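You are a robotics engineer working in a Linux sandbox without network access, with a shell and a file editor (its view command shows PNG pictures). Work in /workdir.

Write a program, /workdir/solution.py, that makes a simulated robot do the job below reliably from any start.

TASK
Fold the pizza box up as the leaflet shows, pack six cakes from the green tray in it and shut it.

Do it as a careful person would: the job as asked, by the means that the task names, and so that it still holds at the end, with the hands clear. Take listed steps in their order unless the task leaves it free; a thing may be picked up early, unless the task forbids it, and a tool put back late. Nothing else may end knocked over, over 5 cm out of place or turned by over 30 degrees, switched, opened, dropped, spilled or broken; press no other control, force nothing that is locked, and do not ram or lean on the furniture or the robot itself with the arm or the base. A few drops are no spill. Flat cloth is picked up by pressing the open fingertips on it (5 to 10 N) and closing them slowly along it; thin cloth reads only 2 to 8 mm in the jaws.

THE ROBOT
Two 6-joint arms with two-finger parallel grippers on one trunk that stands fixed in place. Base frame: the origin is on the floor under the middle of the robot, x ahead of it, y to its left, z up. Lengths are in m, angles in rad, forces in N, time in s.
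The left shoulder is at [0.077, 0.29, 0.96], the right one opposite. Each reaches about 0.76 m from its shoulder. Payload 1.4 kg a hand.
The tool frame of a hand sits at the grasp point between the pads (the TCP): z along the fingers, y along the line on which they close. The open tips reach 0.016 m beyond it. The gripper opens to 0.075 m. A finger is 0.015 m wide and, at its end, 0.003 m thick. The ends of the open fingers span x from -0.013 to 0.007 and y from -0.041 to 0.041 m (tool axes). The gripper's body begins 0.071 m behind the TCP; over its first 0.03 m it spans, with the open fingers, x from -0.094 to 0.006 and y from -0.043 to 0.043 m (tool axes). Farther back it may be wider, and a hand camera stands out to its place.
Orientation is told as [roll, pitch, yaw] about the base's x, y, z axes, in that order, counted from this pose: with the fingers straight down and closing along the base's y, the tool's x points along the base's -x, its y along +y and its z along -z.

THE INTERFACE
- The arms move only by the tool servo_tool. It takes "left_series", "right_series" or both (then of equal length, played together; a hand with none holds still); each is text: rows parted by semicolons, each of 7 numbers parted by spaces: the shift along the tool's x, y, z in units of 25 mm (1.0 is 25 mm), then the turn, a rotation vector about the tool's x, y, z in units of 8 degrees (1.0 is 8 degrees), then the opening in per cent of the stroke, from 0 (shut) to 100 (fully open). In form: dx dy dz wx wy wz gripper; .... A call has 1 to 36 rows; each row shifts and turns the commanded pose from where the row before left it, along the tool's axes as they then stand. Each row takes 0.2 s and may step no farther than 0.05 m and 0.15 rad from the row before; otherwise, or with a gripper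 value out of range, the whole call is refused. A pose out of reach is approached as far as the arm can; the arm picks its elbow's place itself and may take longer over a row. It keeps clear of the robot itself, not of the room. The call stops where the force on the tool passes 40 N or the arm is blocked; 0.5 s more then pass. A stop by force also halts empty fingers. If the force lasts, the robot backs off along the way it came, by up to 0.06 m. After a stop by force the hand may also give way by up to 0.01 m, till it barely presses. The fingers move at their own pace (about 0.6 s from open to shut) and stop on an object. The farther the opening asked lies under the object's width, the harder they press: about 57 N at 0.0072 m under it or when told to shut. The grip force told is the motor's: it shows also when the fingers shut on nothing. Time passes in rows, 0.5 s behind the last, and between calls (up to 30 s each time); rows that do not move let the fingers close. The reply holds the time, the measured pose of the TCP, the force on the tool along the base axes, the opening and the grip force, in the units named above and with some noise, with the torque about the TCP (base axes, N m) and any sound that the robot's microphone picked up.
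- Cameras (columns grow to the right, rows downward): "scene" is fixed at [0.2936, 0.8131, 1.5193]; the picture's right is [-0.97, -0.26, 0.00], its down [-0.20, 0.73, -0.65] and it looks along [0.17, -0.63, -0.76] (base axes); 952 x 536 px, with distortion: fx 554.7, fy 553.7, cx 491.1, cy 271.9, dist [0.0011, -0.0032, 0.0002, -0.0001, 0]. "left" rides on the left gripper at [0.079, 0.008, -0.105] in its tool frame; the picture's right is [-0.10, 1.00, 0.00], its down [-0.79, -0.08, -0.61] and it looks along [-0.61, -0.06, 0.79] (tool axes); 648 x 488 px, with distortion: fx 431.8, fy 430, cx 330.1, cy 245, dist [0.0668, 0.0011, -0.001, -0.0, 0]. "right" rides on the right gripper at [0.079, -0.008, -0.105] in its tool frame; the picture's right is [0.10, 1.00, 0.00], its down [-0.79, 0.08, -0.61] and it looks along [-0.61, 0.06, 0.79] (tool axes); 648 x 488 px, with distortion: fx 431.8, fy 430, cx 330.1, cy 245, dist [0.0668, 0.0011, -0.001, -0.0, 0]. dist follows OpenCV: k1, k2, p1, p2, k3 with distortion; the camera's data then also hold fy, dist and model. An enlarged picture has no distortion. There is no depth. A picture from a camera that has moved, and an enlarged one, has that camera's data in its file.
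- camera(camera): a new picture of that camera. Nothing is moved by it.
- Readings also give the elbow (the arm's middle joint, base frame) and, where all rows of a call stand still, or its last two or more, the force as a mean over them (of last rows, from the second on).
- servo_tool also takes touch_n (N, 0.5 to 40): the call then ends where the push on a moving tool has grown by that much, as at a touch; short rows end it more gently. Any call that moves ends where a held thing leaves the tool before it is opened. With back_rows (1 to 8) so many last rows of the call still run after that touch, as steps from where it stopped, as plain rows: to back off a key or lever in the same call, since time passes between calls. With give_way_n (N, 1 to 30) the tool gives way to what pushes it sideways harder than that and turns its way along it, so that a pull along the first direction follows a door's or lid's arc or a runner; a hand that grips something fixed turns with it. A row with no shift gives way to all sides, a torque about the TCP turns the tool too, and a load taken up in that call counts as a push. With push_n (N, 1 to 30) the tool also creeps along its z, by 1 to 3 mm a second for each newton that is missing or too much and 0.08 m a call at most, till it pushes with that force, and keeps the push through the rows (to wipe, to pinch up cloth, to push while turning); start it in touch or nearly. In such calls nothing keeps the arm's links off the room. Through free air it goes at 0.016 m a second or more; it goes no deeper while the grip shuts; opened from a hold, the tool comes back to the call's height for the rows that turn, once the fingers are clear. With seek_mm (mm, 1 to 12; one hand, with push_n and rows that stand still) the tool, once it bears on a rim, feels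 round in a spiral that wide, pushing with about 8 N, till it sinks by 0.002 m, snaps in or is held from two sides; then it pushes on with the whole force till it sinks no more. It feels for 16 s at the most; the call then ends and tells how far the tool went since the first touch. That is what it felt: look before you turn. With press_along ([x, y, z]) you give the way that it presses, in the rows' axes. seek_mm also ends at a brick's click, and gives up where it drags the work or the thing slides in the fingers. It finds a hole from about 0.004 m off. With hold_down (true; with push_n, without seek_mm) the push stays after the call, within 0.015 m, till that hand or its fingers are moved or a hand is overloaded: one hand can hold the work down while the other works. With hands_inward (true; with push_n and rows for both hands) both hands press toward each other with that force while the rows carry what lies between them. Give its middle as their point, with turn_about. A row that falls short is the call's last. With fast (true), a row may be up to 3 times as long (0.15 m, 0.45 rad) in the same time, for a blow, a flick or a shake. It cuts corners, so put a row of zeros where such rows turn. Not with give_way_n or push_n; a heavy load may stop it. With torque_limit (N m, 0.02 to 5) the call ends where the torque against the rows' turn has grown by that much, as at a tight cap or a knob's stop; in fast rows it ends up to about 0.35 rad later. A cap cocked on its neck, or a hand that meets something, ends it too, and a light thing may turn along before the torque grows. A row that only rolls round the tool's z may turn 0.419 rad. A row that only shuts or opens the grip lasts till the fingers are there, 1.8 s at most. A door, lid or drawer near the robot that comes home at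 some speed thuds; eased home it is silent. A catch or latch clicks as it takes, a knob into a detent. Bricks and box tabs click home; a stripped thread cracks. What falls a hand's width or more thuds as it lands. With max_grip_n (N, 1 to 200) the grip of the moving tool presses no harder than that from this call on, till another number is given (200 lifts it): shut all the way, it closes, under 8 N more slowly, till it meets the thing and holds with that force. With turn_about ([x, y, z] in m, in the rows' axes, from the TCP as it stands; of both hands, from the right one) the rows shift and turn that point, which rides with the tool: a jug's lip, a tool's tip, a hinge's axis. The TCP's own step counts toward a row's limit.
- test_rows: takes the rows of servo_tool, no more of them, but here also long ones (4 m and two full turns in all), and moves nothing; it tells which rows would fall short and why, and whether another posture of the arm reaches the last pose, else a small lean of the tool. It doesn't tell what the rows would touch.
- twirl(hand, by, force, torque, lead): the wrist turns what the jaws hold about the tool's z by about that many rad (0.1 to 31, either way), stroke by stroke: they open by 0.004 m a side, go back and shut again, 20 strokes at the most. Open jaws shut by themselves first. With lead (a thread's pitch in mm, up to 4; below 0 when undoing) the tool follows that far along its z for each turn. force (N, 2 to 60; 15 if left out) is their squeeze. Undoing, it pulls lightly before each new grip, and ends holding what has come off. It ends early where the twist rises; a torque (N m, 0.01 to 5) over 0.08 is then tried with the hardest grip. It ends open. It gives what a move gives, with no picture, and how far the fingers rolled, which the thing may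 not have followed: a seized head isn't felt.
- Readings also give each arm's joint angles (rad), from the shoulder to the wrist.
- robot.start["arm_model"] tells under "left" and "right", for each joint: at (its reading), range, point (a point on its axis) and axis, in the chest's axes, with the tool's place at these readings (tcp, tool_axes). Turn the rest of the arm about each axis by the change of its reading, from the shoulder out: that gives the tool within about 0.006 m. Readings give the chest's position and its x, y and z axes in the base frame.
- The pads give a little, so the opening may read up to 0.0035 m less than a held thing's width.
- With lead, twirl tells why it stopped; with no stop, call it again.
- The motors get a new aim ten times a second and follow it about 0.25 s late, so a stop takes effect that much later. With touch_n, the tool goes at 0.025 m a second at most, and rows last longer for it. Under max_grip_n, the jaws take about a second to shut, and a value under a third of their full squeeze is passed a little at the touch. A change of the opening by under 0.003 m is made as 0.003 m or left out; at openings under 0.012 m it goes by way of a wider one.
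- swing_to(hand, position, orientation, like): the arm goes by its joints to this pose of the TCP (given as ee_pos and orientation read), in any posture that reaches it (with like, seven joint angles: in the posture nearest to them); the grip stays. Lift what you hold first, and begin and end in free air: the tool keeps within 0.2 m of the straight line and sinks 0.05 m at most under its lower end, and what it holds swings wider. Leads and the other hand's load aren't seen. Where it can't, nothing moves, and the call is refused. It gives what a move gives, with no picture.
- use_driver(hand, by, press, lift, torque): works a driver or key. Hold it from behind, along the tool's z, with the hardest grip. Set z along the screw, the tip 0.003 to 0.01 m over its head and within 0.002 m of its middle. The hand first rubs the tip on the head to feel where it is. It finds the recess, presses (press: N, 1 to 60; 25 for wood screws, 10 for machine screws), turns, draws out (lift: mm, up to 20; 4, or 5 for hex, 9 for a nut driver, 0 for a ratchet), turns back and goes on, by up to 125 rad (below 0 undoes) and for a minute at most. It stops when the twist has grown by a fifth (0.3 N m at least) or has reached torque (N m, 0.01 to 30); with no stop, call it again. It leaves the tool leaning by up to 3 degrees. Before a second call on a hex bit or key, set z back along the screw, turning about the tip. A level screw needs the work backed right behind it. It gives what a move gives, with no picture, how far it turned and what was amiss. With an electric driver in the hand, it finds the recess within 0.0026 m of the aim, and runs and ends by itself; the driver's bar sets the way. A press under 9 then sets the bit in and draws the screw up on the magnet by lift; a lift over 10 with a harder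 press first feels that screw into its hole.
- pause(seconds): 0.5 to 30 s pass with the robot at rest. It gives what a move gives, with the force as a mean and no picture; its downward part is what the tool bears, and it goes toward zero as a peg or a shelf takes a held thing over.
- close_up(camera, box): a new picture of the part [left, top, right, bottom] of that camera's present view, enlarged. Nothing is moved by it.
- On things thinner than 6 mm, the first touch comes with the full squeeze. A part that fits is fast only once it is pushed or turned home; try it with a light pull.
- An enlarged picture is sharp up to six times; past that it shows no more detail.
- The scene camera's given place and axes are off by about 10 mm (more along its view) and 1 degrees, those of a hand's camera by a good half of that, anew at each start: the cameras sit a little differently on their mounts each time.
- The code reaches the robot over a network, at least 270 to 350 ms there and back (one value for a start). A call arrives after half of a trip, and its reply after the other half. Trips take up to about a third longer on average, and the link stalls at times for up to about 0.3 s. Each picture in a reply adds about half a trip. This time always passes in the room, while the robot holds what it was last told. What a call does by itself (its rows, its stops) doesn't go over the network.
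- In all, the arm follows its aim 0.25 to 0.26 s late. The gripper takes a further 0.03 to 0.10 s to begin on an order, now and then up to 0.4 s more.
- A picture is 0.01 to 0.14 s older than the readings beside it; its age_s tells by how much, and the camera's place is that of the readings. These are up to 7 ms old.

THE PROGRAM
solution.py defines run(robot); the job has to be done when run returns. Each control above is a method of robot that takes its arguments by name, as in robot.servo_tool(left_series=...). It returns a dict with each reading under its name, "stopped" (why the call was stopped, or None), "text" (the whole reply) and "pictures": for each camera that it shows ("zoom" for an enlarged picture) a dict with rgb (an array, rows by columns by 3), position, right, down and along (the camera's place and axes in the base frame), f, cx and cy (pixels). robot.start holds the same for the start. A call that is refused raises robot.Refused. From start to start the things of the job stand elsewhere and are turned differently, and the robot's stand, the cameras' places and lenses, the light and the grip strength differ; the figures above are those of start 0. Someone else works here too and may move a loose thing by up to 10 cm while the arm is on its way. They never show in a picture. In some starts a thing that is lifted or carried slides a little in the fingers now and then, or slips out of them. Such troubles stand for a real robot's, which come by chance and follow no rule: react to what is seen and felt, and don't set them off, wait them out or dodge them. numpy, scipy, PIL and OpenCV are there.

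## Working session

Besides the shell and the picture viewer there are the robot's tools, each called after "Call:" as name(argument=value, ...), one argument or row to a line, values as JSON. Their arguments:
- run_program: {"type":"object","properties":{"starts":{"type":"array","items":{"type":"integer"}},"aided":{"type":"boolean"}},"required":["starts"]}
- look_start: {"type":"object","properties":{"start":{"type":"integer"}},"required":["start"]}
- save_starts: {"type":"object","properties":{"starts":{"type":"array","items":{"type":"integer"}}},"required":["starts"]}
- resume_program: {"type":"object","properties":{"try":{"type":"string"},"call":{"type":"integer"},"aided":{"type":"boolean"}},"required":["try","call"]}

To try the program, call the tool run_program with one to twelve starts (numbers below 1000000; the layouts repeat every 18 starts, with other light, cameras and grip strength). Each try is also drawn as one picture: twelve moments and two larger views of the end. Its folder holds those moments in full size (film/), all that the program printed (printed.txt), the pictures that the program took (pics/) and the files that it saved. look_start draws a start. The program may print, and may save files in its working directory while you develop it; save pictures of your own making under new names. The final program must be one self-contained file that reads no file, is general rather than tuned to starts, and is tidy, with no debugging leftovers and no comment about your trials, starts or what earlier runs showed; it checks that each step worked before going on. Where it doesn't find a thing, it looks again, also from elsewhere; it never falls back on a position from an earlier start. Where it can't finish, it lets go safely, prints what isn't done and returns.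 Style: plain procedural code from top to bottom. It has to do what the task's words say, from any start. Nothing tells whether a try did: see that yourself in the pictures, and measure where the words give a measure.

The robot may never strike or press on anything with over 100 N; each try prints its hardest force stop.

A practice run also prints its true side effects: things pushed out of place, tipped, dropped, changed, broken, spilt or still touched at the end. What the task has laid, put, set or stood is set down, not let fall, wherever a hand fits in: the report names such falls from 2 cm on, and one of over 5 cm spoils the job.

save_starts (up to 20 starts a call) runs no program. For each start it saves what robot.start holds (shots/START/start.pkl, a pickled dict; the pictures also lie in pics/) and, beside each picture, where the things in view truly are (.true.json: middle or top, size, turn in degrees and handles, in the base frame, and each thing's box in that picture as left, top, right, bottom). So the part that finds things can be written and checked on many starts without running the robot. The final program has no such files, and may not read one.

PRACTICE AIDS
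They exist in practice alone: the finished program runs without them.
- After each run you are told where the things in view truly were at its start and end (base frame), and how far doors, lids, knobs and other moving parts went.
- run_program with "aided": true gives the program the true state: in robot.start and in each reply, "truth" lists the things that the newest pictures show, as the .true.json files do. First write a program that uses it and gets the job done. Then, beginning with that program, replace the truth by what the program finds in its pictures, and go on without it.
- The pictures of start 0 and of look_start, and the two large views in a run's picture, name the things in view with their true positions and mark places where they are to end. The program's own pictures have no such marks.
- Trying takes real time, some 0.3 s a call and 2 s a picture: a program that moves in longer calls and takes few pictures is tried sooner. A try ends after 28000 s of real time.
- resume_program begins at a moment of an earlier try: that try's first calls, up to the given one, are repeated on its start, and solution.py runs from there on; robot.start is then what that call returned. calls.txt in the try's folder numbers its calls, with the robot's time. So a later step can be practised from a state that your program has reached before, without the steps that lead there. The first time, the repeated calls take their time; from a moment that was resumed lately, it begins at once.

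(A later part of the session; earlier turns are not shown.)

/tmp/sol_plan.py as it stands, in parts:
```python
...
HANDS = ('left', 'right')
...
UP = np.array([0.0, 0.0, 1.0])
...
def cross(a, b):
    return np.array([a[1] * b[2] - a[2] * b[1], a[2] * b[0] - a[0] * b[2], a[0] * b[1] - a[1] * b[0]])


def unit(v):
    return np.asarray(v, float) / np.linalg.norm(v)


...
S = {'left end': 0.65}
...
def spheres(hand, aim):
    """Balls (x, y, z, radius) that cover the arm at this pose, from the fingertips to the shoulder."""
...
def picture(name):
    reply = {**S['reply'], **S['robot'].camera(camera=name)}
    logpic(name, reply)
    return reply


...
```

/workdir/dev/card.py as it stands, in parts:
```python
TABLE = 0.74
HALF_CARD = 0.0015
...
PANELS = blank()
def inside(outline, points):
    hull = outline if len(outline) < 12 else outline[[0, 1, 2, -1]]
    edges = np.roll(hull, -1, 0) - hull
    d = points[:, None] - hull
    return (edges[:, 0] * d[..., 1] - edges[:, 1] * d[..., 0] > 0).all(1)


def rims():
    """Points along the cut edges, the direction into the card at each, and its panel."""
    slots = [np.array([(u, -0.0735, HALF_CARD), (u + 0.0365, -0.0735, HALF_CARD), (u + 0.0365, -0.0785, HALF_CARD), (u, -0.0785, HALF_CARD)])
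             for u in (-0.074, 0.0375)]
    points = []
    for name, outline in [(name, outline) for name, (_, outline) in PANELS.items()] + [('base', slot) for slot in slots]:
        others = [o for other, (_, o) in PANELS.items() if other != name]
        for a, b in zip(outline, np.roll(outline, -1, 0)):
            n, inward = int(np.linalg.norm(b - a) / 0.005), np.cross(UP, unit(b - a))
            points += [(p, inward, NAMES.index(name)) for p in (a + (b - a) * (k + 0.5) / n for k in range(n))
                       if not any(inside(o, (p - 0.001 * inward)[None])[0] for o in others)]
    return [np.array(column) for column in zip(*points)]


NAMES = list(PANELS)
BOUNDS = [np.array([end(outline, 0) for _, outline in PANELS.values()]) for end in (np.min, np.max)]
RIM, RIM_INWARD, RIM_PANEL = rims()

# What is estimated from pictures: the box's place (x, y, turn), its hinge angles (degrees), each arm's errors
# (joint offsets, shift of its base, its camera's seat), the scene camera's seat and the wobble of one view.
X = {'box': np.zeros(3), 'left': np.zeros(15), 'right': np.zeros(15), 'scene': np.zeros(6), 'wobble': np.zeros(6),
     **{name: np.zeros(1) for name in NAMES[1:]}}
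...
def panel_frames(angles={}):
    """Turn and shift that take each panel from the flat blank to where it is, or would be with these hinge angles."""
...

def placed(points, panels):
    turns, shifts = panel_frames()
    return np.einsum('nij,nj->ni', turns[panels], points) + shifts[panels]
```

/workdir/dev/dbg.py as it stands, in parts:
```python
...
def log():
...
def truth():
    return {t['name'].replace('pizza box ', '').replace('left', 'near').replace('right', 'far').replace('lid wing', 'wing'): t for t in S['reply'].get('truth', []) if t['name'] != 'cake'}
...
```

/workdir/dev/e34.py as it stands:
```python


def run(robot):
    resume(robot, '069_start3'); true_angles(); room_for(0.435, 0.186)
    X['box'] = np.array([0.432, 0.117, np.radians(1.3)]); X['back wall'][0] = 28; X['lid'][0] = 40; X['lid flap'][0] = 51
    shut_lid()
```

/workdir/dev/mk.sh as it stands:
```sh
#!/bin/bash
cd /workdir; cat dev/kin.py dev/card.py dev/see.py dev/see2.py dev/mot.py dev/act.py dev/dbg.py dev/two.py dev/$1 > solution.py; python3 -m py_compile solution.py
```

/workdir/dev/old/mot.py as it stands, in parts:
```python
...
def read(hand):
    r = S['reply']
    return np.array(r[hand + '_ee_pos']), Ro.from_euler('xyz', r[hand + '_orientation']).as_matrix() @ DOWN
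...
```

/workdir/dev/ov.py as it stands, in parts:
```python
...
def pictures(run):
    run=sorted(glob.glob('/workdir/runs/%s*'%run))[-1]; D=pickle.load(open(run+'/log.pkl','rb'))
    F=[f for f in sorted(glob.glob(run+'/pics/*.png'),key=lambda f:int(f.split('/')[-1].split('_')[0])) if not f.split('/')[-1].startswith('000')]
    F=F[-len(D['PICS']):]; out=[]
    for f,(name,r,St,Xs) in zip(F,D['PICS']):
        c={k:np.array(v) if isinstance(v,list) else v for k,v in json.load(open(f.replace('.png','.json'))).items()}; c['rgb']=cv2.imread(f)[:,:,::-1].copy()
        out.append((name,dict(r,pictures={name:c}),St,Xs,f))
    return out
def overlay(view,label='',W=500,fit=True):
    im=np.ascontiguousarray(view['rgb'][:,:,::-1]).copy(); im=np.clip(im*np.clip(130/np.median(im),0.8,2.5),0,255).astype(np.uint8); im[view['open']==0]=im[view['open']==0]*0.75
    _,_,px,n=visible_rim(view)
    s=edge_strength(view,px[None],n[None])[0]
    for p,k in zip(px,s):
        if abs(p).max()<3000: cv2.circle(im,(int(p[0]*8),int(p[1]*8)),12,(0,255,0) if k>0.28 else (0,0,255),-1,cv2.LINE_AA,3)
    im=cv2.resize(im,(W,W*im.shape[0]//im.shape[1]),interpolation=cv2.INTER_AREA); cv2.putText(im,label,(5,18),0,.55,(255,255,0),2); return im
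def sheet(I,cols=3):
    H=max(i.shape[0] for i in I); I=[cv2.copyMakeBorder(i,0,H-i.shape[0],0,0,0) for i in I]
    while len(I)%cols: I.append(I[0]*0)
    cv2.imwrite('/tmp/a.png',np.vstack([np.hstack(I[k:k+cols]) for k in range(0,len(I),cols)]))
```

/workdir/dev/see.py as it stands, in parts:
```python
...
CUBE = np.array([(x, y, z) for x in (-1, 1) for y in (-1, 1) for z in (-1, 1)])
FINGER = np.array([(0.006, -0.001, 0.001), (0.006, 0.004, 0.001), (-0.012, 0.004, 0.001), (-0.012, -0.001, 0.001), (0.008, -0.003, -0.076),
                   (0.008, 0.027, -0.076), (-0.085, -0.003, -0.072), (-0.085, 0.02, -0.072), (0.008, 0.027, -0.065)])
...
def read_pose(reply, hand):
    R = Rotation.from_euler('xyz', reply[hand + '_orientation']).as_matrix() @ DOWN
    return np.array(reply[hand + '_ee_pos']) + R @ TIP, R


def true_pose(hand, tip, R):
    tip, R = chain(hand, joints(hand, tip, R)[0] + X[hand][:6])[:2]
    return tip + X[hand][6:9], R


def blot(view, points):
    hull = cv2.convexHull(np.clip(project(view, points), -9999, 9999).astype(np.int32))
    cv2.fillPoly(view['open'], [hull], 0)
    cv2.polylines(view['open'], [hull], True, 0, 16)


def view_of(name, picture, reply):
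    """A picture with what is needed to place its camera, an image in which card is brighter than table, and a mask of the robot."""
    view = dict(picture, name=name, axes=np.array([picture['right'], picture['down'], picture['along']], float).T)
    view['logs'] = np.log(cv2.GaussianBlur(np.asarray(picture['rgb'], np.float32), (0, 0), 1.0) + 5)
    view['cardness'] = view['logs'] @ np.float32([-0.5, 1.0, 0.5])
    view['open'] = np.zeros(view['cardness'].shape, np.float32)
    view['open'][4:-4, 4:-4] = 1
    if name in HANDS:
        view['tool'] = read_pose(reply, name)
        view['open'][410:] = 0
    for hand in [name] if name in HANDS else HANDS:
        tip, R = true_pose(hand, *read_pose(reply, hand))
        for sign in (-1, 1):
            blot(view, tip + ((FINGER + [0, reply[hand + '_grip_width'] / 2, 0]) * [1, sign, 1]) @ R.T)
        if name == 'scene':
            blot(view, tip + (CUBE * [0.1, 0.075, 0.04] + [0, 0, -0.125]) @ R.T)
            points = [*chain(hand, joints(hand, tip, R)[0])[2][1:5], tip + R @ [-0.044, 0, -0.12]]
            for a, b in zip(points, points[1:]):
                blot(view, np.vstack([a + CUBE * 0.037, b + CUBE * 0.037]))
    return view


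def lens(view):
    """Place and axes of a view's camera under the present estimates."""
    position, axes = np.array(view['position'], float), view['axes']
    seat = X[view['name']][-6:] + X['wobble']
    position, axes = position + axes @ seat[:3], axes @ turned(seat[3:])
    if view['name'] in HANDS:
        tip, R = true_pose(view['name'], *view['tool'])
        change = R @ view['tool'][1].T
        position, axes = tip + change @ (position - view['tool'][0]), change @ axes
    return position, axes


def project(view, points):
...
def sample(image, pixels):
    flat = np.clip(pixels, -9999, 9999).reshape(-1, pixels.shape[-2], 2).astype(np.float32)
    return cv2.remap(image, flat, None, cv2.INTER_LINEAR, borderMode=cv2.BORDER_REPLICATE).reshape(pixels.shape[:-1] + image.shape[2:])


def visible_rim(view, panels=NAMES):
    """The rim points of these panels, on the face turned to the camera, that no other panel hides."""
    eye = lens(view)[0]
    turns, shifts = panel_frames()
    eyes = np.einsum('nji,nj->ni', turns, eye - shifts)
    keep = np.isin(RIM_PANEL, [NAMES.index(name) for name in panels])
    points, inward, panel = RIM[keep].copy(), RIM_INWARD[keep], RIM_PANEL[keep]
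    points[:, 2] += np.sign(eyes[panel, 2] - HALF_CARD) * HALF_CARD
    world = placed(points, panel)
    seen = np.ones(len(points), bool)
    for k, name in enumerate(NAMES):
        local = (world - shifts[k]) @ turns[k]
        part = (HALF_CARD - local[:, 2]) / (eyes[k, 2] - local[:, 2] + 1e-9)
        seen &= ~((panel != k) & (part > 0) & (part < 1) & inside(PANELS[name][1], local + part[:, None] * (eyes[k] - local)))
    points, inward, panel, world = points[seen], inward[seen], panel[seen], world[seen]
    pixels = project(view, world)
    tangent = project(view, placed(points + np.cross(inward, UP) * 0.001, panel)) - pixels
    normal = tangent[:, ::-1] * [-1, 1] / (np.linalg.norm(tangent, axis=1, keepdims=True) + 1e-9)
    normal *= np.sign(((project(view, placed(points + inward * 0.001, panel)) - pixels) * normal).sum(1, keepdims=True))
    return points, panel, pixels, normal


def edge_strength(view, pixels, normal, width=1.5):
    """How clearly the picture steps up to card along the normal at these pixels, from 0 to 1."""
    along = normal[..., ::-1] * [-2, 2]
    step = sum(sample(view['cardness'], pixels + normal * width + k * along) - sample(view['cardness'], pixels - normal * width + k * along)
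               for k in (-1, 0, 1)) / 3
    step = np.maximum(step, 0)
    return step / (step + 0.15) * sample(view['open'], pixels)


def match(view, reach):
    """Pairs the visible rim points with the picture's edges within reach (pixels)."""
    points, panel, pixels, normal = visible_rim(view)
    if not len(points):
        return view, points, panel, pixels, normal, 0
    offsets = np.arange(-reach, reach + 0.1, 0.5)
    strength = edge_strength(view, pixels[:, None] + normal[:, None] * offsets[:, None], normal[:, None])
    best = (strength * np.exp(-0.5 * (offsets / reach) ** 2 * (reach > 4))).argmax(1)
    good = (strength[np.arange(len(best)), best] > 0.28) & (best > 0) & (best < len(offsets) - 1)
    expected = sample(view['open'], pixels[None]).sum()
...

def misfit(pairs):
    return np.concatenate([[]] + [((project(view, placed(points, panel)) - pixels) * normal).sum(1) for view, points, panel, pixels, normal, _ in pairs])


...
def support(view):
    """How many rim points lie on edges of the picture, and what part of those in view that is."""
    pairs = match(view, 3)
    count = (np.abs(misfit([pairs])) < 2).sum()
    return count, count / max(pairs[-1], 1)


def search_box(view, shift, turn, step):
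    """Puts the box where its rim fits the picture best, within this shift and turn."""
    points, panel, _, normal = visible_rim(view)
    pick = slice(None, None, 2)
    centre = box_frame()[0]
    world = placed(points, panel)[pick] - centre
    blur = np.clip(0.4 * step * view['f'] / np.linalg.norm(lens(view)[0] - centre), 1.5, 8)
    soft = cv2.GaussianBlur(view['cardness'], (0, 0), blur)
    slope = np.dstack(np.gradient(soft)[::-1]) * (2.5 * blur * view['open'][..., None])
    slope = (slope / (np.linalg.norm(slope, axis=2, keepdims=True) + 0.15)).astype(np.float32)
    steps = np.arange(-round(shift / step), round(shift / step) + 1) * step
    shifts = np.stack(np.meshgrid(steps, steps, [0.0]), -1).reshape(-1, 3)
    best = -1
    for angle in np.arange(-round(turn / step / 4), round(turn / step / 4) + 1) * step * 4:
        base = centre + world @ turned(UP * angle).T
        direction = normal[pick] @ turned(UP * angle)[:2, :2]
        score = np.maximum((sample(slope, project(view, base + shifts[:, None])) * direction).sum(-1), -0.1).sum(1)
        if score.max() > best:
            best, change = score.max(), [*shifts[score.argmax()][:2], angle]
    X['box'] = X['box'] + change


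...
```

View /tmp/a.png

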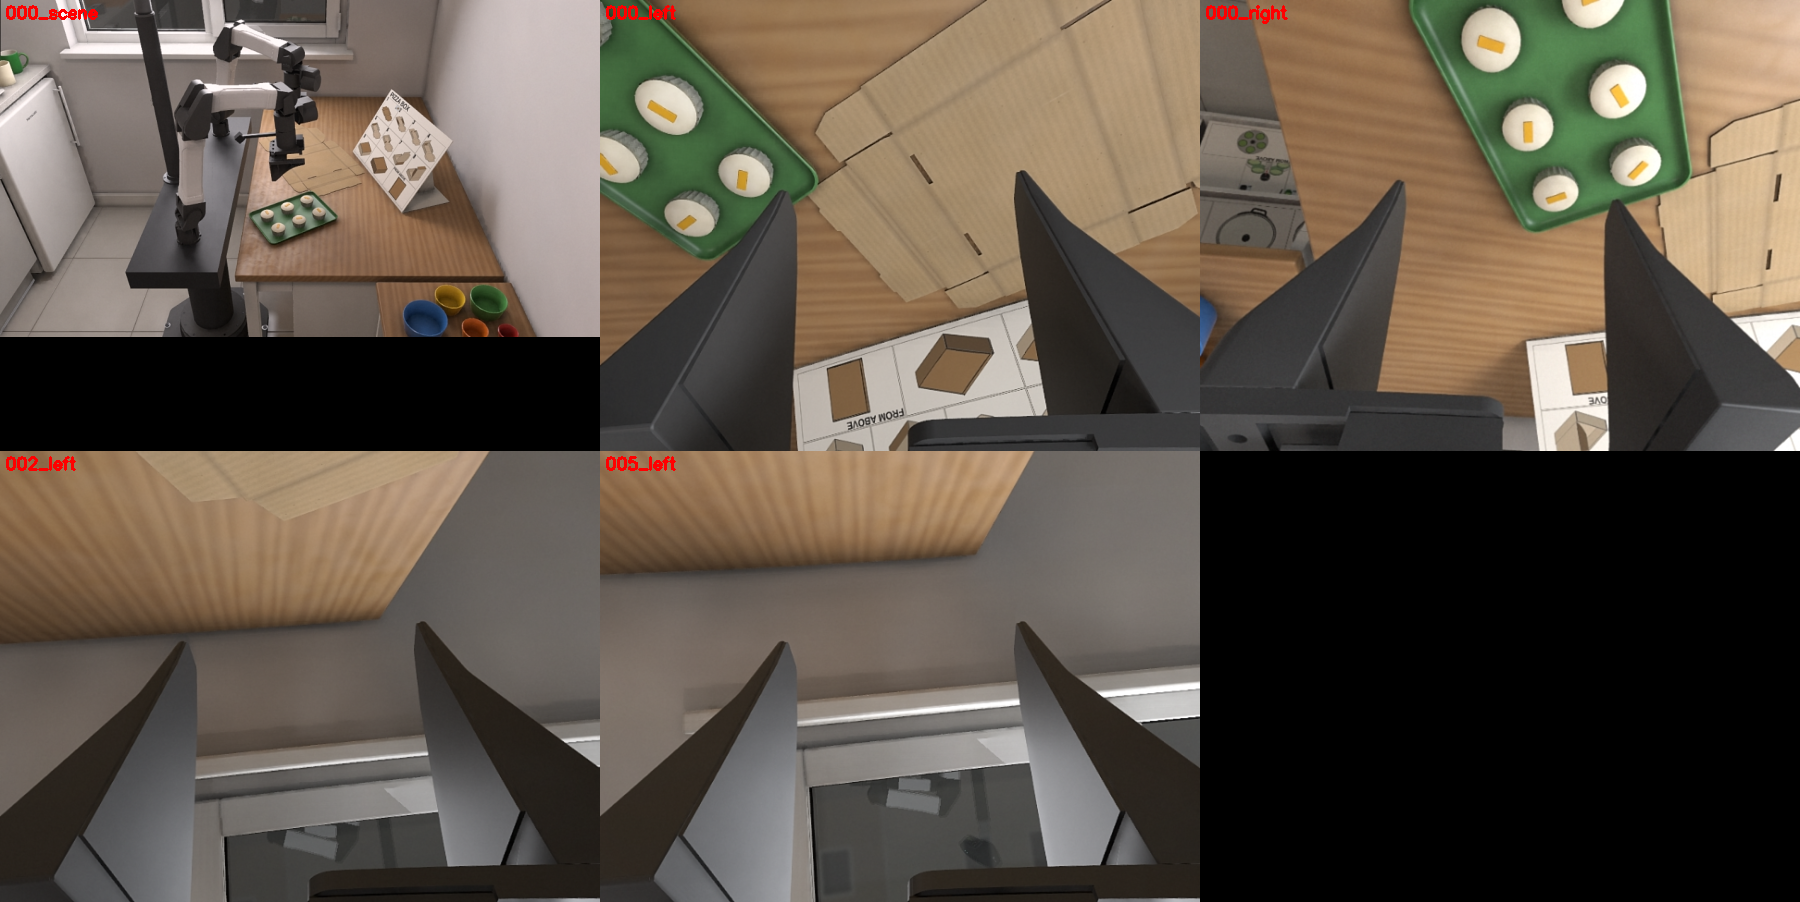

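```bash
cd /workdir && cp -r dev /tmp/dev_bak_0730 && python3 - <<'E'
s=open('dev/card.py').read()
a=s.index('def rims():'); b=s.index('# What is estimated')
s=s[:a]+'''def rims():
    """Points along the panels' outlines, the direction into the card at each, its panel and, on a crease, the panel that hinges there."""
    slots = [np.array([(u, -0.0735, HALF_CARD), (u + 0.0365, -0.0735, HALF_CARD), (u + 0.0365, -0.0785, HALF_CARD), (u, -0.0785, HALF_CARD)])
             for u in (-0.074, 0.0375)]
    points = []
    for k, outline in [*enumerate(OUTLINES), *((0, slot) for slot in slots)]:
        for a, b in zip(outline, np.roll(outline, -1, 0)):
            n, inward = int(np.linalg.norm(b - a) / 0.005), np.cross(UP, unit(b - a))
            for p in (a + (b - a) * (i + 0.5) / n for i in range(n)):
                hinges = [max(k, j) for j, other in enumerate(OUTLINES) if j != k and inside(other, (p - 0.001 * inward)[None])[0]]
                points.append((p, inward, k, max(hinges, default=0)))
    return [np.array(column) for column in zip(*points)]


NAMES, OUTLINES = list(PANELS), [outline for _, outline in PANELS.values()]
BOUNDS = [np.array([end(outline, 0) for outline in OUTLINES]) for end in (np.min, np.max)]
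RIM, RIM_INWARD, RIM_PANEL, RIM_HINGE = rims()

'''+s[b:]
open('dev/card.py','w').write(s)

s=open('dev/see.py').read()
a=s.index('def view_of('); b=s.index('def lens(')
s=s[:a]+'''def view_of(name, picture, reply):
    """A picture with what is needed to place its camera, the logarithms of its colours, and where it is free of the robot."""
    view = dict(picture, name=name, axes=np.array([picture['right'], picture['down'], picture['along']], float).T)
    view['logs'] = np.log(cv2.GaussianBlur(np.asarray(picture['rgb'], np.float32), (0, 0), 1.0) + 5)
    view['open'] = np.zeros(view['logs'].shape[:2], np.float32)
    view['open'][4:410 if name in HANDS else -4, 4:-4] = 1
    if name in HANDS:
        view['tool'] = read_pose(reply, name)
    eye, axes = lens(view)
    for hand in HANDS:
        tip, R = true_pose(hand, *read_pose(reply, hand))
        for sign in (-1, 1):
            blot(view, tip + ((FINGER + [0, reply[hand + '_grip_width'] / 2, 0]) * [1, sign, 1]) @ R.T)
        for *centre, radius in spheres(hand, (tip, R, reply[hand + '_grip_width']))[10:] if hand != name else []:
            if unit(centre - eye) @ axes[:, 2] > 0.55:
                blot(view, centre + CUBE * radius)
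    return view


'''+s[b:]
s=s.replace('''def blot(view, points):
    hull = cv2.convexHull(np.clip(project(view, points), -9999, 9999).astype(np.int32))
    cv2.fillPoly(view['open'], [hull], 0)
    cv2.polylines(view['open'], [hull], True, 0, 16)
''','''def blot(view, points):
    hull = cv2.convexHull(np.clip(project(view, points), -9999, 9999).astype(np.int32))
    cv2.fillPoly(view['open'], [hull], 0)
    cv2.polylines(view['open'], [hull], True, 0, 16)
''')
a=s.index('def visible_rim('); b=s.index('def misfit(')
s=s[:a]+'''def visible_rim(view, panels=NAMES):
    """Those points on the cut edges and bent creases of these panels that the camera sees: their places in the blank, their panels,
    their pixels, the normals there, and whether they lie flat on the table."""
    eye = lens(view)[0]
    turns, shifts = frames = panel_frames()
    eyes = np.einsum('nji,nj->ni', turns, eye - shifts)
    sharp = np.array([True] + [X[name][0] > 25 for name in NAMES[1:]])
    keep = np.array([name in panels for name in NAMES])[RIM_PANEL] & sharp[RIM_HINGE]
    points, inward, panel = RIM[keep], RIM_INWARD[keep], RIM_PANEL[keep]
    points[:, 2] += np.sign(eyes[panel, 2] - HALF_CARD) * HALF_CARD
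    world = placed(points, panel, frames)
    pixels = project(view, world)
    seen = sample(view['open'], pixels[None])[0] > 0.5
    for k in np.flatnonzero(~np.isclose(turns[:, 2, 2], 1, atol=0.002) | (shifts[:, 2] > TABLE + 0.01)):
        local = (world - shifts[k]) @ turns[k]
        part = (HALF_CARD - local[:, 2]) / (eyes[k, 2] - local[:, 2] + 1e-9)
        seen &= ~((panel != k) & (part > 0) & (part < 1) & inside(OUTLINES[k], local + part[:, None] * (eyes[k] - local)))
    along, across = (project(view, placed(points + way * 0.001, panel, frames)) - pixels for way in (np.cross(inward, UP), inward))
    length = np.linalg.norm(along, axis=1, keepdims=True) + 1e-9
    normal = along[:, ::-1] * [-1, 1] / length * np.sign(along[:, :1] * across[:, 1:] - along[:, 1:] * across[:, :1])
    seen &= length[:, 0] * np.linalg.norm(world - eye, axis=1) > 0.00045 * view['f']
    flat = (world[:, 2] < TABLE + 0.005) & (RIM_HINGE[keep] == 0)
    return [column[seen] for column in (points, panel, pixels, normal, flat)]


def edge_strength(view, pixels, normal, flat, offsets):
    """How clearly the picture has an edge at these offsets along each normal, from 0 to 1. Flat card is paler than the table."""
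    places, along = pixels[:, None] + normal[:, None] * offsets[:, None], normal[:, None, ::-1] * [-2, 2]
    step = sum(side * sample(view['logs'], places + side * 1.5 * normal[:, None] + k * along) for k in (-1, 0, 1) for side in (-1, 1)) / 3
    step = np.where(flat[:, None], np.maximum(step @ PALE, 0), np.linalg.norm(step, axis=2) * 0.6)
    return step / (step + 0.15) * sample(view['open'], places)


def match(view, reach):
    """Pairs the visible rim points with the picture's edges within reach (pixels)."""
    points, panel, pixels, normal, flat = visible_rim(view)
    if not len(points):
        return view, points, panel, pixels, normal, 0
    offsets = np.arange(-reach, reach + 0.1, 0.5)
    strength = edge_strength(view, pixels, normal, flat, offsets)
    best = (strength * np.exp(-0.5 * (offsets / reach) ** 2 * ((reach > 4) | ~flat[:, None]))).argmax(1)
    good = (strength[np.arange(len(best)), best] > 0.28) & (best > 0) & (best < len(offsets) - 1)
    return view, points[good], panel[good], (pixels + normal * offsets[best][:, None])[good], normal[good], len(points)


'''+s[b:]
s=s.replace('''    return np.concatenate([[]] + [((project(view, placed(points, panel)) - pixels)''','''    frames = panel_frames()
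    return np.concatenate([[]] + [((project(view, placed(points, panel, frames)) - pixels)''')
s=s.replace("    points, panel, _, normal = visible_rim(view)\n    pick","    points, panel, _, normal, flat = visible_rim(dict(view, open=np.ones_like(view['open'])))\n    pick")
s=s.replace("soft = cv2.GaussianBlur(view['cardness'], (0, 0), blur)","soft = cv2.GaussianBlur(view['logs'] @ PALE, (0, 0), blur)")
s=s.replace("""        score = np.maximum((sample(slope, project(view, base + shifts[:, None])) * direction).sum(-1), -0.1).sum(1)""","""        score = (sample(slope, project(view, base + shifts[:, None])) * direction).sum(-1)
        score = np.where(flat[pick], np.maximum(score, -0.1), abs(score) - 0.1).sum(1)""")
s=s.replace("CUBE = ","PALE = np.float32([-0.5, 1.0, 0.5])\nCUBE = ",1)
s+='''

def agreement(views, panels, slack):
    """How well these panels' outlines lie on edges of the pictures, give or take some pixels."""
    total = 0.0
    for view in views:
        _, _, pixels, normal, flat = visible_rim(view, panels)
        if len(pixels):
            total += (edge_strength(view, pixels, normal, flat, np.arange(-slack, slack + 0.1, 1.5)).max(1) - 0.3 - 0.012 * slack).sum()
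    return total


def search_angle(views, name, low, high, panels=None):
    """Sets a hinge to the angle at which the pictures agree best with its panel and those that it carries."""
    panels = panels or [other for other in NAMES if name in lineage(other)]
    outline = PANELS[name][1]
    span = np.ptp(np.vstack([PANELS[other][1] for other in panels]) @ cross(UP, unit(outline[1] - outline[0])))
    scores = {}
    for angle in np.arange(low, high + 1, np.degrees(0.003 / span)):
        X[name] = np.array([angle])
        scores[angle] = agreement(views, panels, 3)
    X[name] = np.array([max(scores, key=scores.get)])
    return max(scores.values())
'''
open('dev/see.py','w').write(s)
s=open('dev/card.py').read()
s=s.replace('''def placed(points, panels):
    turns, shifts = panel_frames()''','''def lineage(name):
    return [name] + lineage(PANELS[name][0]) if name else []


def placed(points, panels, frames=None):
    turns, shifts = frames or panel_frames()''')
open('dev/card.py','w').write(s)
s=open('dev/ov.py').read()
s=s.replace("_,_,px,n=visible_rim(view)\n    s=edge_strength(view,px[None],n[None])[0]","_,_,px,n,fl=visible_rim(view)\n    s=edge_strength(view,px,n,fl,np.arange(-2,2.1,1)).max(1) if len(px) else []")
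s+='''
def true_state(P):
    """per picture: true box pose and hinge angles (last known)"""
    A={}; b=None; out=[]
    for name,r,St,Xs,f in P:
        S['reply']=r; T=truth(); fresh={n:float(t['now']) for n,t in T.items() if n in X and 'now' in t}; A.update(fresh)
        if 'pizza box' in T: b=np.array([*T['pizza box']['centre'][:2],(np.radians(T['pizza box']['yaw'])+1.57)%np.pi-1.57])
        out.append((b,dict(A),fresh))
    return out
'''
open('dev/ov.py','w').write(s)
E
sh dev/mk.sh e34.py; cat > /tmp/t2.py <<'E'
exec(open('/workdir/dev/ov.py').read())
import time
I=[]
for run in ('059','063','064','066','068','069'):
    P=pictures(run); TS=true_state(P)
    for (name,r,St,Xs,f),(b,A,fresh) in zip(P,TS):
        if name not in HANDS or b is None or r[name+'_grip_width']<.07 or r[name+'_ee_pos'][2]<.9 or len(fresh)<6: continue
        X.update(copy.deepcopy(Xs)); X.update({n:np.array([a]) for n,a in A.items()}); X['box']=b+[-.004,-.005,0]
        for w in ('near','far'): X[w+' front ear'][0]=90
        v=view_of(name,r['pictures'][name],r); t=time.time(); s=support(v); I.append(overlay(v,'%s %s %d %.2f'%(run,f.split('/')[-1][:-4],*s),450))
print(len(I),time.time()-t); sheet(I[::max(1,len(I)//12)][:12],4)
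E
python3 /tmp/t2.py
```

```text
44 0.017984628677368164
```

View /tmp/a.png

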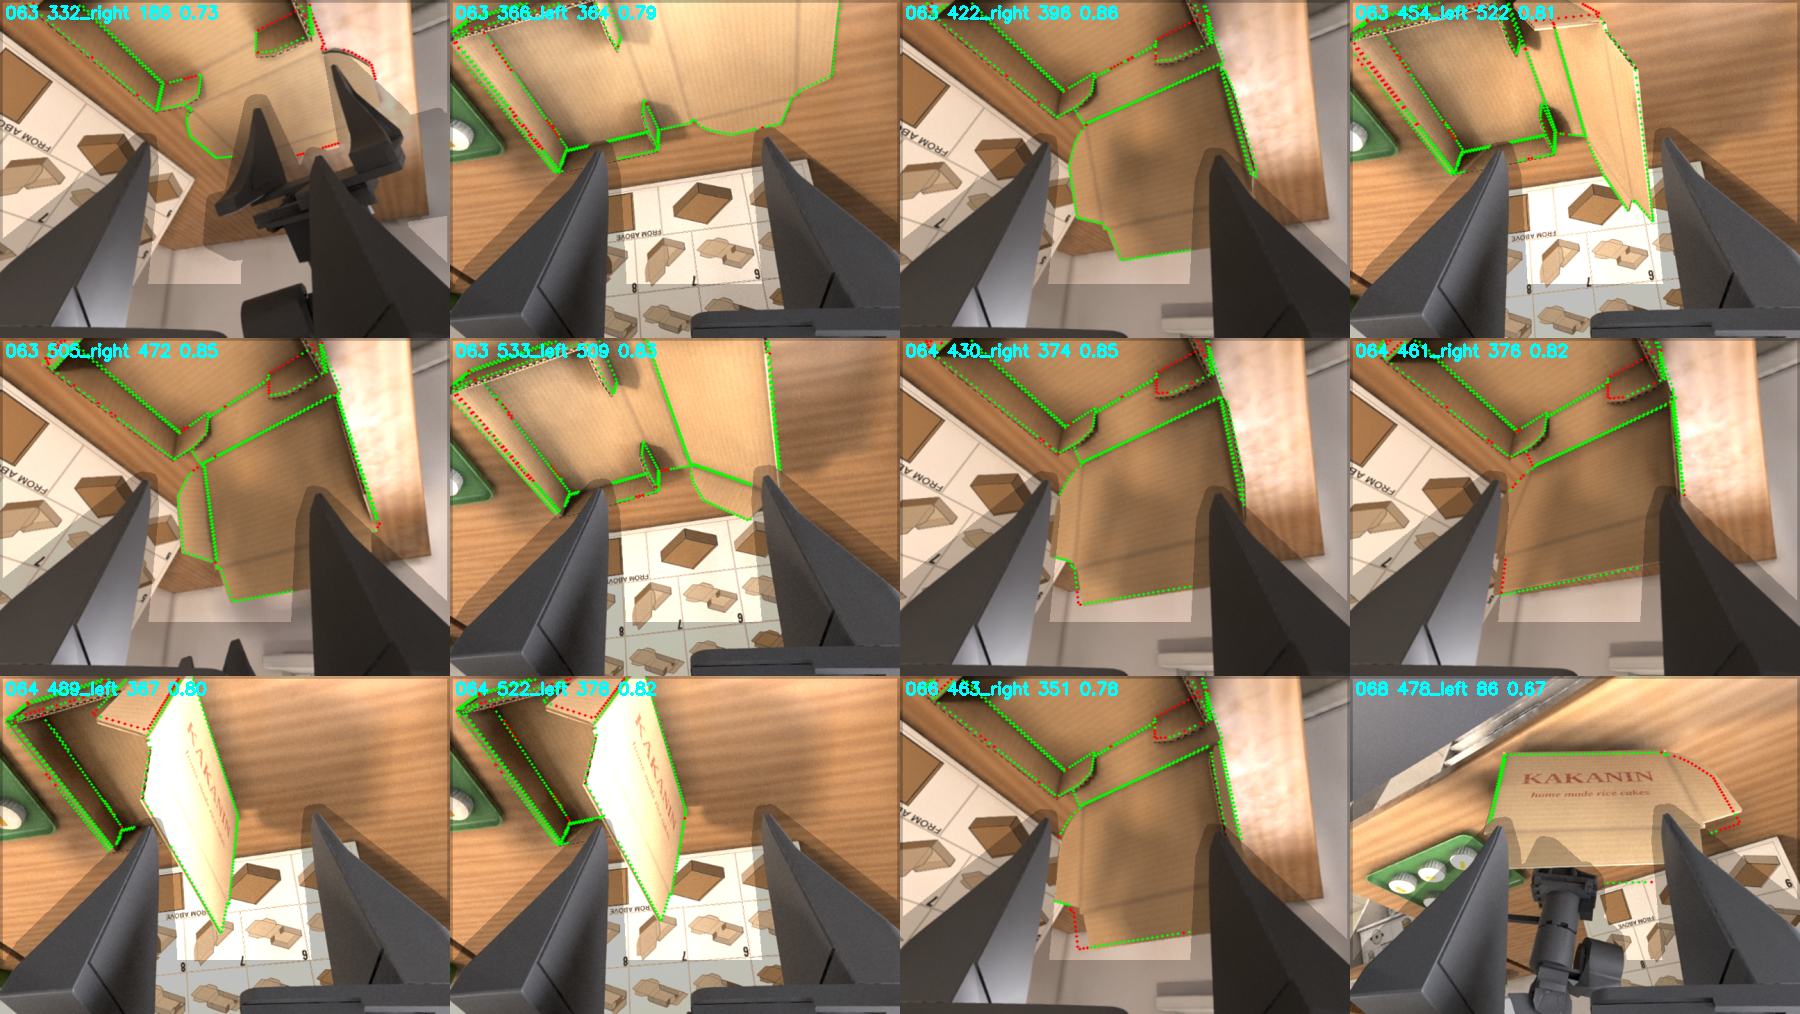

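```bash
cd /workdir && ls dev && wc -l dev/{kin,card,see,see2,mot,act,dbg,two}.py && cat dev/mk.sh && cat dev/kin.py dev/card.py
```

```text
act.py
card.py
dbg.py
e16.py
e17.py
e18.py
e19.py
e20.py
e21.py
e22.py
e23.py
e24.py
e25.py
e26.py
e27.py
e28.py
e29.py
e30.py
e31.py
e32.py
e33.py
e34.py
flapgeo.py
geo.py
kin.py
lay.py
lg.py
mk.sh
mock.py
mot.py
old
old_pinch.py
old_wall.py
ov.py
plan.py
scan.py
see.py
see2.py
sheet.py
two.py
two_v1.py
util.py
   65 dev/kin.py
   85 dev/card.py
  237 dev/see.py
   50 dev/see2.py
  141 dev/mot.py
  137 dev/act.py
  131 dev/dbg.py
  627 dev/two.py
 1473 total
#!/bin/bash
cd /workdir; cat dev/kin.py dev/card.py dev/see.py dev/see2.py dev/mot.py dev/act.py dev/dbg.py dev/two.py dev/$1 > solution.py; python3 -m py_compile solution.py
import itertools
import re
import numpy as np
import cv2
from scipy.optimize import least_squares
from scipy.spatial.distance import cdist
from scipy.spatial.transform import Rotation

HANDS = ('left', 'right')
SHOULDER = {'left': np.array([0.06, 0.3, 0.96]), 'right': np.array([0.06, -0.3, 0.96])}
UP = np.array([0.0, 0.0, 1.0])
DOWN = np.diag([-1.0, 1.0, -1.0])
TIP = np.array([0.0, 0.0, 0.016])
WRIST = np.array([-0.0441, 0.0, -0.1825])
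STIFFNESS = np.array([80.0, 80.0, 80.0, 10.0, 10.0, 10.0])


def turned(vector):
    return cv2.Rodrigues(np.asarray(vector, float))[0]


def rot(axis, degrees):
    return turned(unit(axis) * np.radians(degrees))


def cross(a, b):
    return np.array([a[1] * b[2] - a[2] * b[1], a[2] * b[0] - a[0] * b[2], a[0] * b[1] - a[1] * b[0]])


def unit(v):
    return np.asarray(v, float) / np.linalg.norm(v)


def joints(hand, tip, R):
    """Joint angles for a fingertip pose, and the least margin to a limit (negative: out of reach)."""
    w = tip + R @ WRIST - SHOULDER[hand]
    turn = np.arctan2(w[1], w[0])
    out = np.array([np.cos(turn), np.sin(turn), 0.0])
    pitch = np.arctan2(R[:, 2] @ out, R[2, 2]) % (2 * np.pi)
    swing = np.arcsin(np.clip(R[:, 2] @ cross(UP, out), -1, 1))
    axis = np.sin(pitch) * UP - np.cos(pitch) * out
    roll = np.arctan2(axis @ R[:, 1], -axis @ R[:, 0])
    r, h = w @ out - 0.02 - 0.074 * np.sin(pitch), w[2] - 0.074 * np.cos(pitch)
    span = np.hypot(r, h)
    bend = np.arccos(np.clip((span ** 2 - 0.264 ** 2 - 0.2522 ** 2) / (2 * 0.264 * 0.2522), -1, 1))
    lift = np.arctan2(r, h) - np.arctan2(0.2522 * np.sin(bend), 0.264 + 0.2522 * np.cos(bend))
    elbow = bend + 0.2405
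    wrist = pitch - lift - elbow
    margin = min(2.059 - lift, 3.054 - elbow, 1.535 - abs(wrist), 1.535 - abs(swing), 2.059 - abs(roll), (0.5162 - span) * 8)
    return np.array([turn, lift, elbow, wrist, swing, roll]), margin


def chain(hand, q):
    """Fingertip pose, joint places and joint axes for the given joint angles."""
    out = np.array([np.cos(q[0]), np.sin(q[0]), 0.0])
    side = cross(UP, out)
    points = [SHOULDER[hand], SHOULDER[hand] + 0.02 * out]
    for length, angle in [(0.264, q[1]), (0.2522, q[1] + q[2] - 0.2405), (0.074, q[1] + q[2] + q[3])]:
        along = np.sin(angle) * out + np.cos(angle) * UP
        points.append(points[-1] + length * along)
    axis = cross(along, side)
    z = np.cos(q[4]) * along + np.sin(q[4]) * side
    x = -np.cos(q[5]) * axis + np.sin(q[5]) * cross(axis, z)
    R = np.array([x, cross(z, x), z]).T
    return points[-1] - R @ WRIST, R, np.array(points + points[-1:]), np.array([UP, side, side, side, axis, z])


TABLE = 0.74
HALF_CARD = 0.0015


def blank():
    """Panels of the flat blank as name: (parent, outline in m). An outline starts with its hinge and runs anticlockwise.
    The box frame has u across the blank, v from the front wall to the lid and z up."""
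    panels = {
        'base': (None, [(-101.5, -81.5), (101.5, -81.5), (101.5, 81.5), (-101.5, 81.5)]),
        'front wall': ('base', [(101.5, -81.5), (-101.5, -81.5), (-101.5, -132.5), (101.5, -132.5)]),
        'wall top': ('front wall', [(97.3, -132.5), (-97.3, -132.5), (-97.1, -139.5), (97.1, -139.5)]),
        'inner wall': ('wall top', [(97.1, -139.5), (-97.1, -139.5), (-95.1, -188), (-73, -188), (-71.4, -191), (-39.8, -191), (-38, -188),
                                    (38, -188), (39.8, -191), (71.4, -191), (73, -188), (95.1, -188)]),
        'back wall': ('base', [(-101.5, 81.5), (101.5, 81.5), (101.5, 132.5), (-101.5, 132.5)]),
        'lid': ('back wall', [(-97.5, 132.5), (97.5, 132.5), (97.5, 285.8), (-97.5, 285.8)]),
        'lid flap': ('lid', [(-92, 285.8), (92, 285.8), (80.7, 328.8), (-80.7, 328.8)])}
    for name, parent, outline in [
            ('side', 'base', [(101.5, 78.3), (101.5, -78.3), (152.4, -78.3), (152.4, 78.3)]),
            ('front ear', 'side', [(150.6, -78.3), (104.8, -78.3), (104.8, -136.5), (140, -136.5), (150.6, -117)]),
            ('back ear', 'side', [(104.8, 78.3), (150.6, 78.3), (150.6, 117), (140, 136.5), (104.8, 136.5)]),
            ('wing', 'lid', [(97.5, 279), (97.5, 137.8), (104.7, 139), (113, 144), (124, 156), (140.6, 186), (140.6, 262)])]:
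        mirrored = [(-u, v) for u, v in outline[1::-1] + outline[:1:-1]]
        for where, points in (('far ', outline), ('near ', mirrored)):
            panels[where + name] = (where + parent if parent == 'side' else parent, points)
    return {name: (parent, np.array([(u / 1000, v / 1000, HALF_CARD) for u, v in points])) for name, (parent, points) in panels.items()}


PANELS = blank()


def inside(outline, points):
    hull = outline if len(outline) < 12 else outline[[0, 1, 2, -1]]
    edges = np.roll(hull, -1, 0) - hull
    d = points[:, None] - hull
    return (edges[:, 0] * d[..., 1] - edges[:, 1] * d[..., 0] > 0).all(1)


def rims():
    """Points along the panels' outlines, the direction into the card at each, its panel and, on a crease, the panel that hinges there."""
    slots = [np.array([(u, -0.0735, HALF_CARD), (u + 0.0365, -0.0735, HALF_CARD), (u + 0.0365, -0.0785, HALF_CARD), (u, -0.0785, HALF_CARD)])
             for u in (-0.074, 0.0375)]
    points = []
    for k, outline in [*enumerate(OUTLINES), *((0, slot) for slot in slots)]:
        for a, b in zip(outline, np.roll(outline, -1, 0)):
            n, inward = int(np.linalg.norm(b - a) / 0.005), np.cross(UP, unit(b - a))
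            for p in (a + (b - a) * (i + 0.5) / n for i in range(n)):
                hinges = [max(k, j) for j, other in enumerate(OUTLINES) if j != k and inside(other, (p - 0.001 * inward)[None])[0]]
                points.append((p, inward, k, max(hinges, default=0)))
    return [np.array(column) for column in zip(*points)]


NAMES, OUTLINES = list(PANELS), [outline for _, outline in PANELS.values()]
BOUNDS = [np.array([end(outline, 0) for outline in OUTLINES]) for end in (np.min, np.max)]
RIM, RIM_INWARD, RIM_PANEL, RIM_HINGE = rims()

# What is estimated from pictures: the box's place (x, y, turn), its hinge angles (degrees), each arm's errors
# (joint offsets, shift of its base, its camera's seat), the scene camera's seat and the wobble of one view.
X = {'box': np.zeros(3), 'left': np.zeros(15), 'right': np.zeros(15), 'scene': np.zeros(6), 'wobble': np.zeros(6),
     **{name: np.zeros(1) for name in NAMES[1:]}}


def box_frame():
    return np.array([*X['box'][:2], TABLE]), turned(UP * X['box'][2])


def panel_frames(angles={}):
    """Turn and shift that take each panel from the flat blank to where it is, or would be with these hinge angles."""
    frames = {'base': box_frame()[::-1]}
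    for name in NAMES[1:]:
        parent, outline = PANELS[name]
        A, a = frames[parent]
        R = rot(outline[1] - outline[0], angles.get(name, X[name][0]))
        frames[name] = A @ R, a + A @ (outline[0] - R @ outline[0])
    return [np.array(column) for column in zip(*frames.values())]


def lineage(name):
    return [name] + lineage(PANELS[name][0]) if name else []


def placed(points, panels, frames=None):
    turns, shifts = frames or panel_frames()
    return np.einsum('nij,nj->ni', turns[panels], points) + shifts[panels]
```

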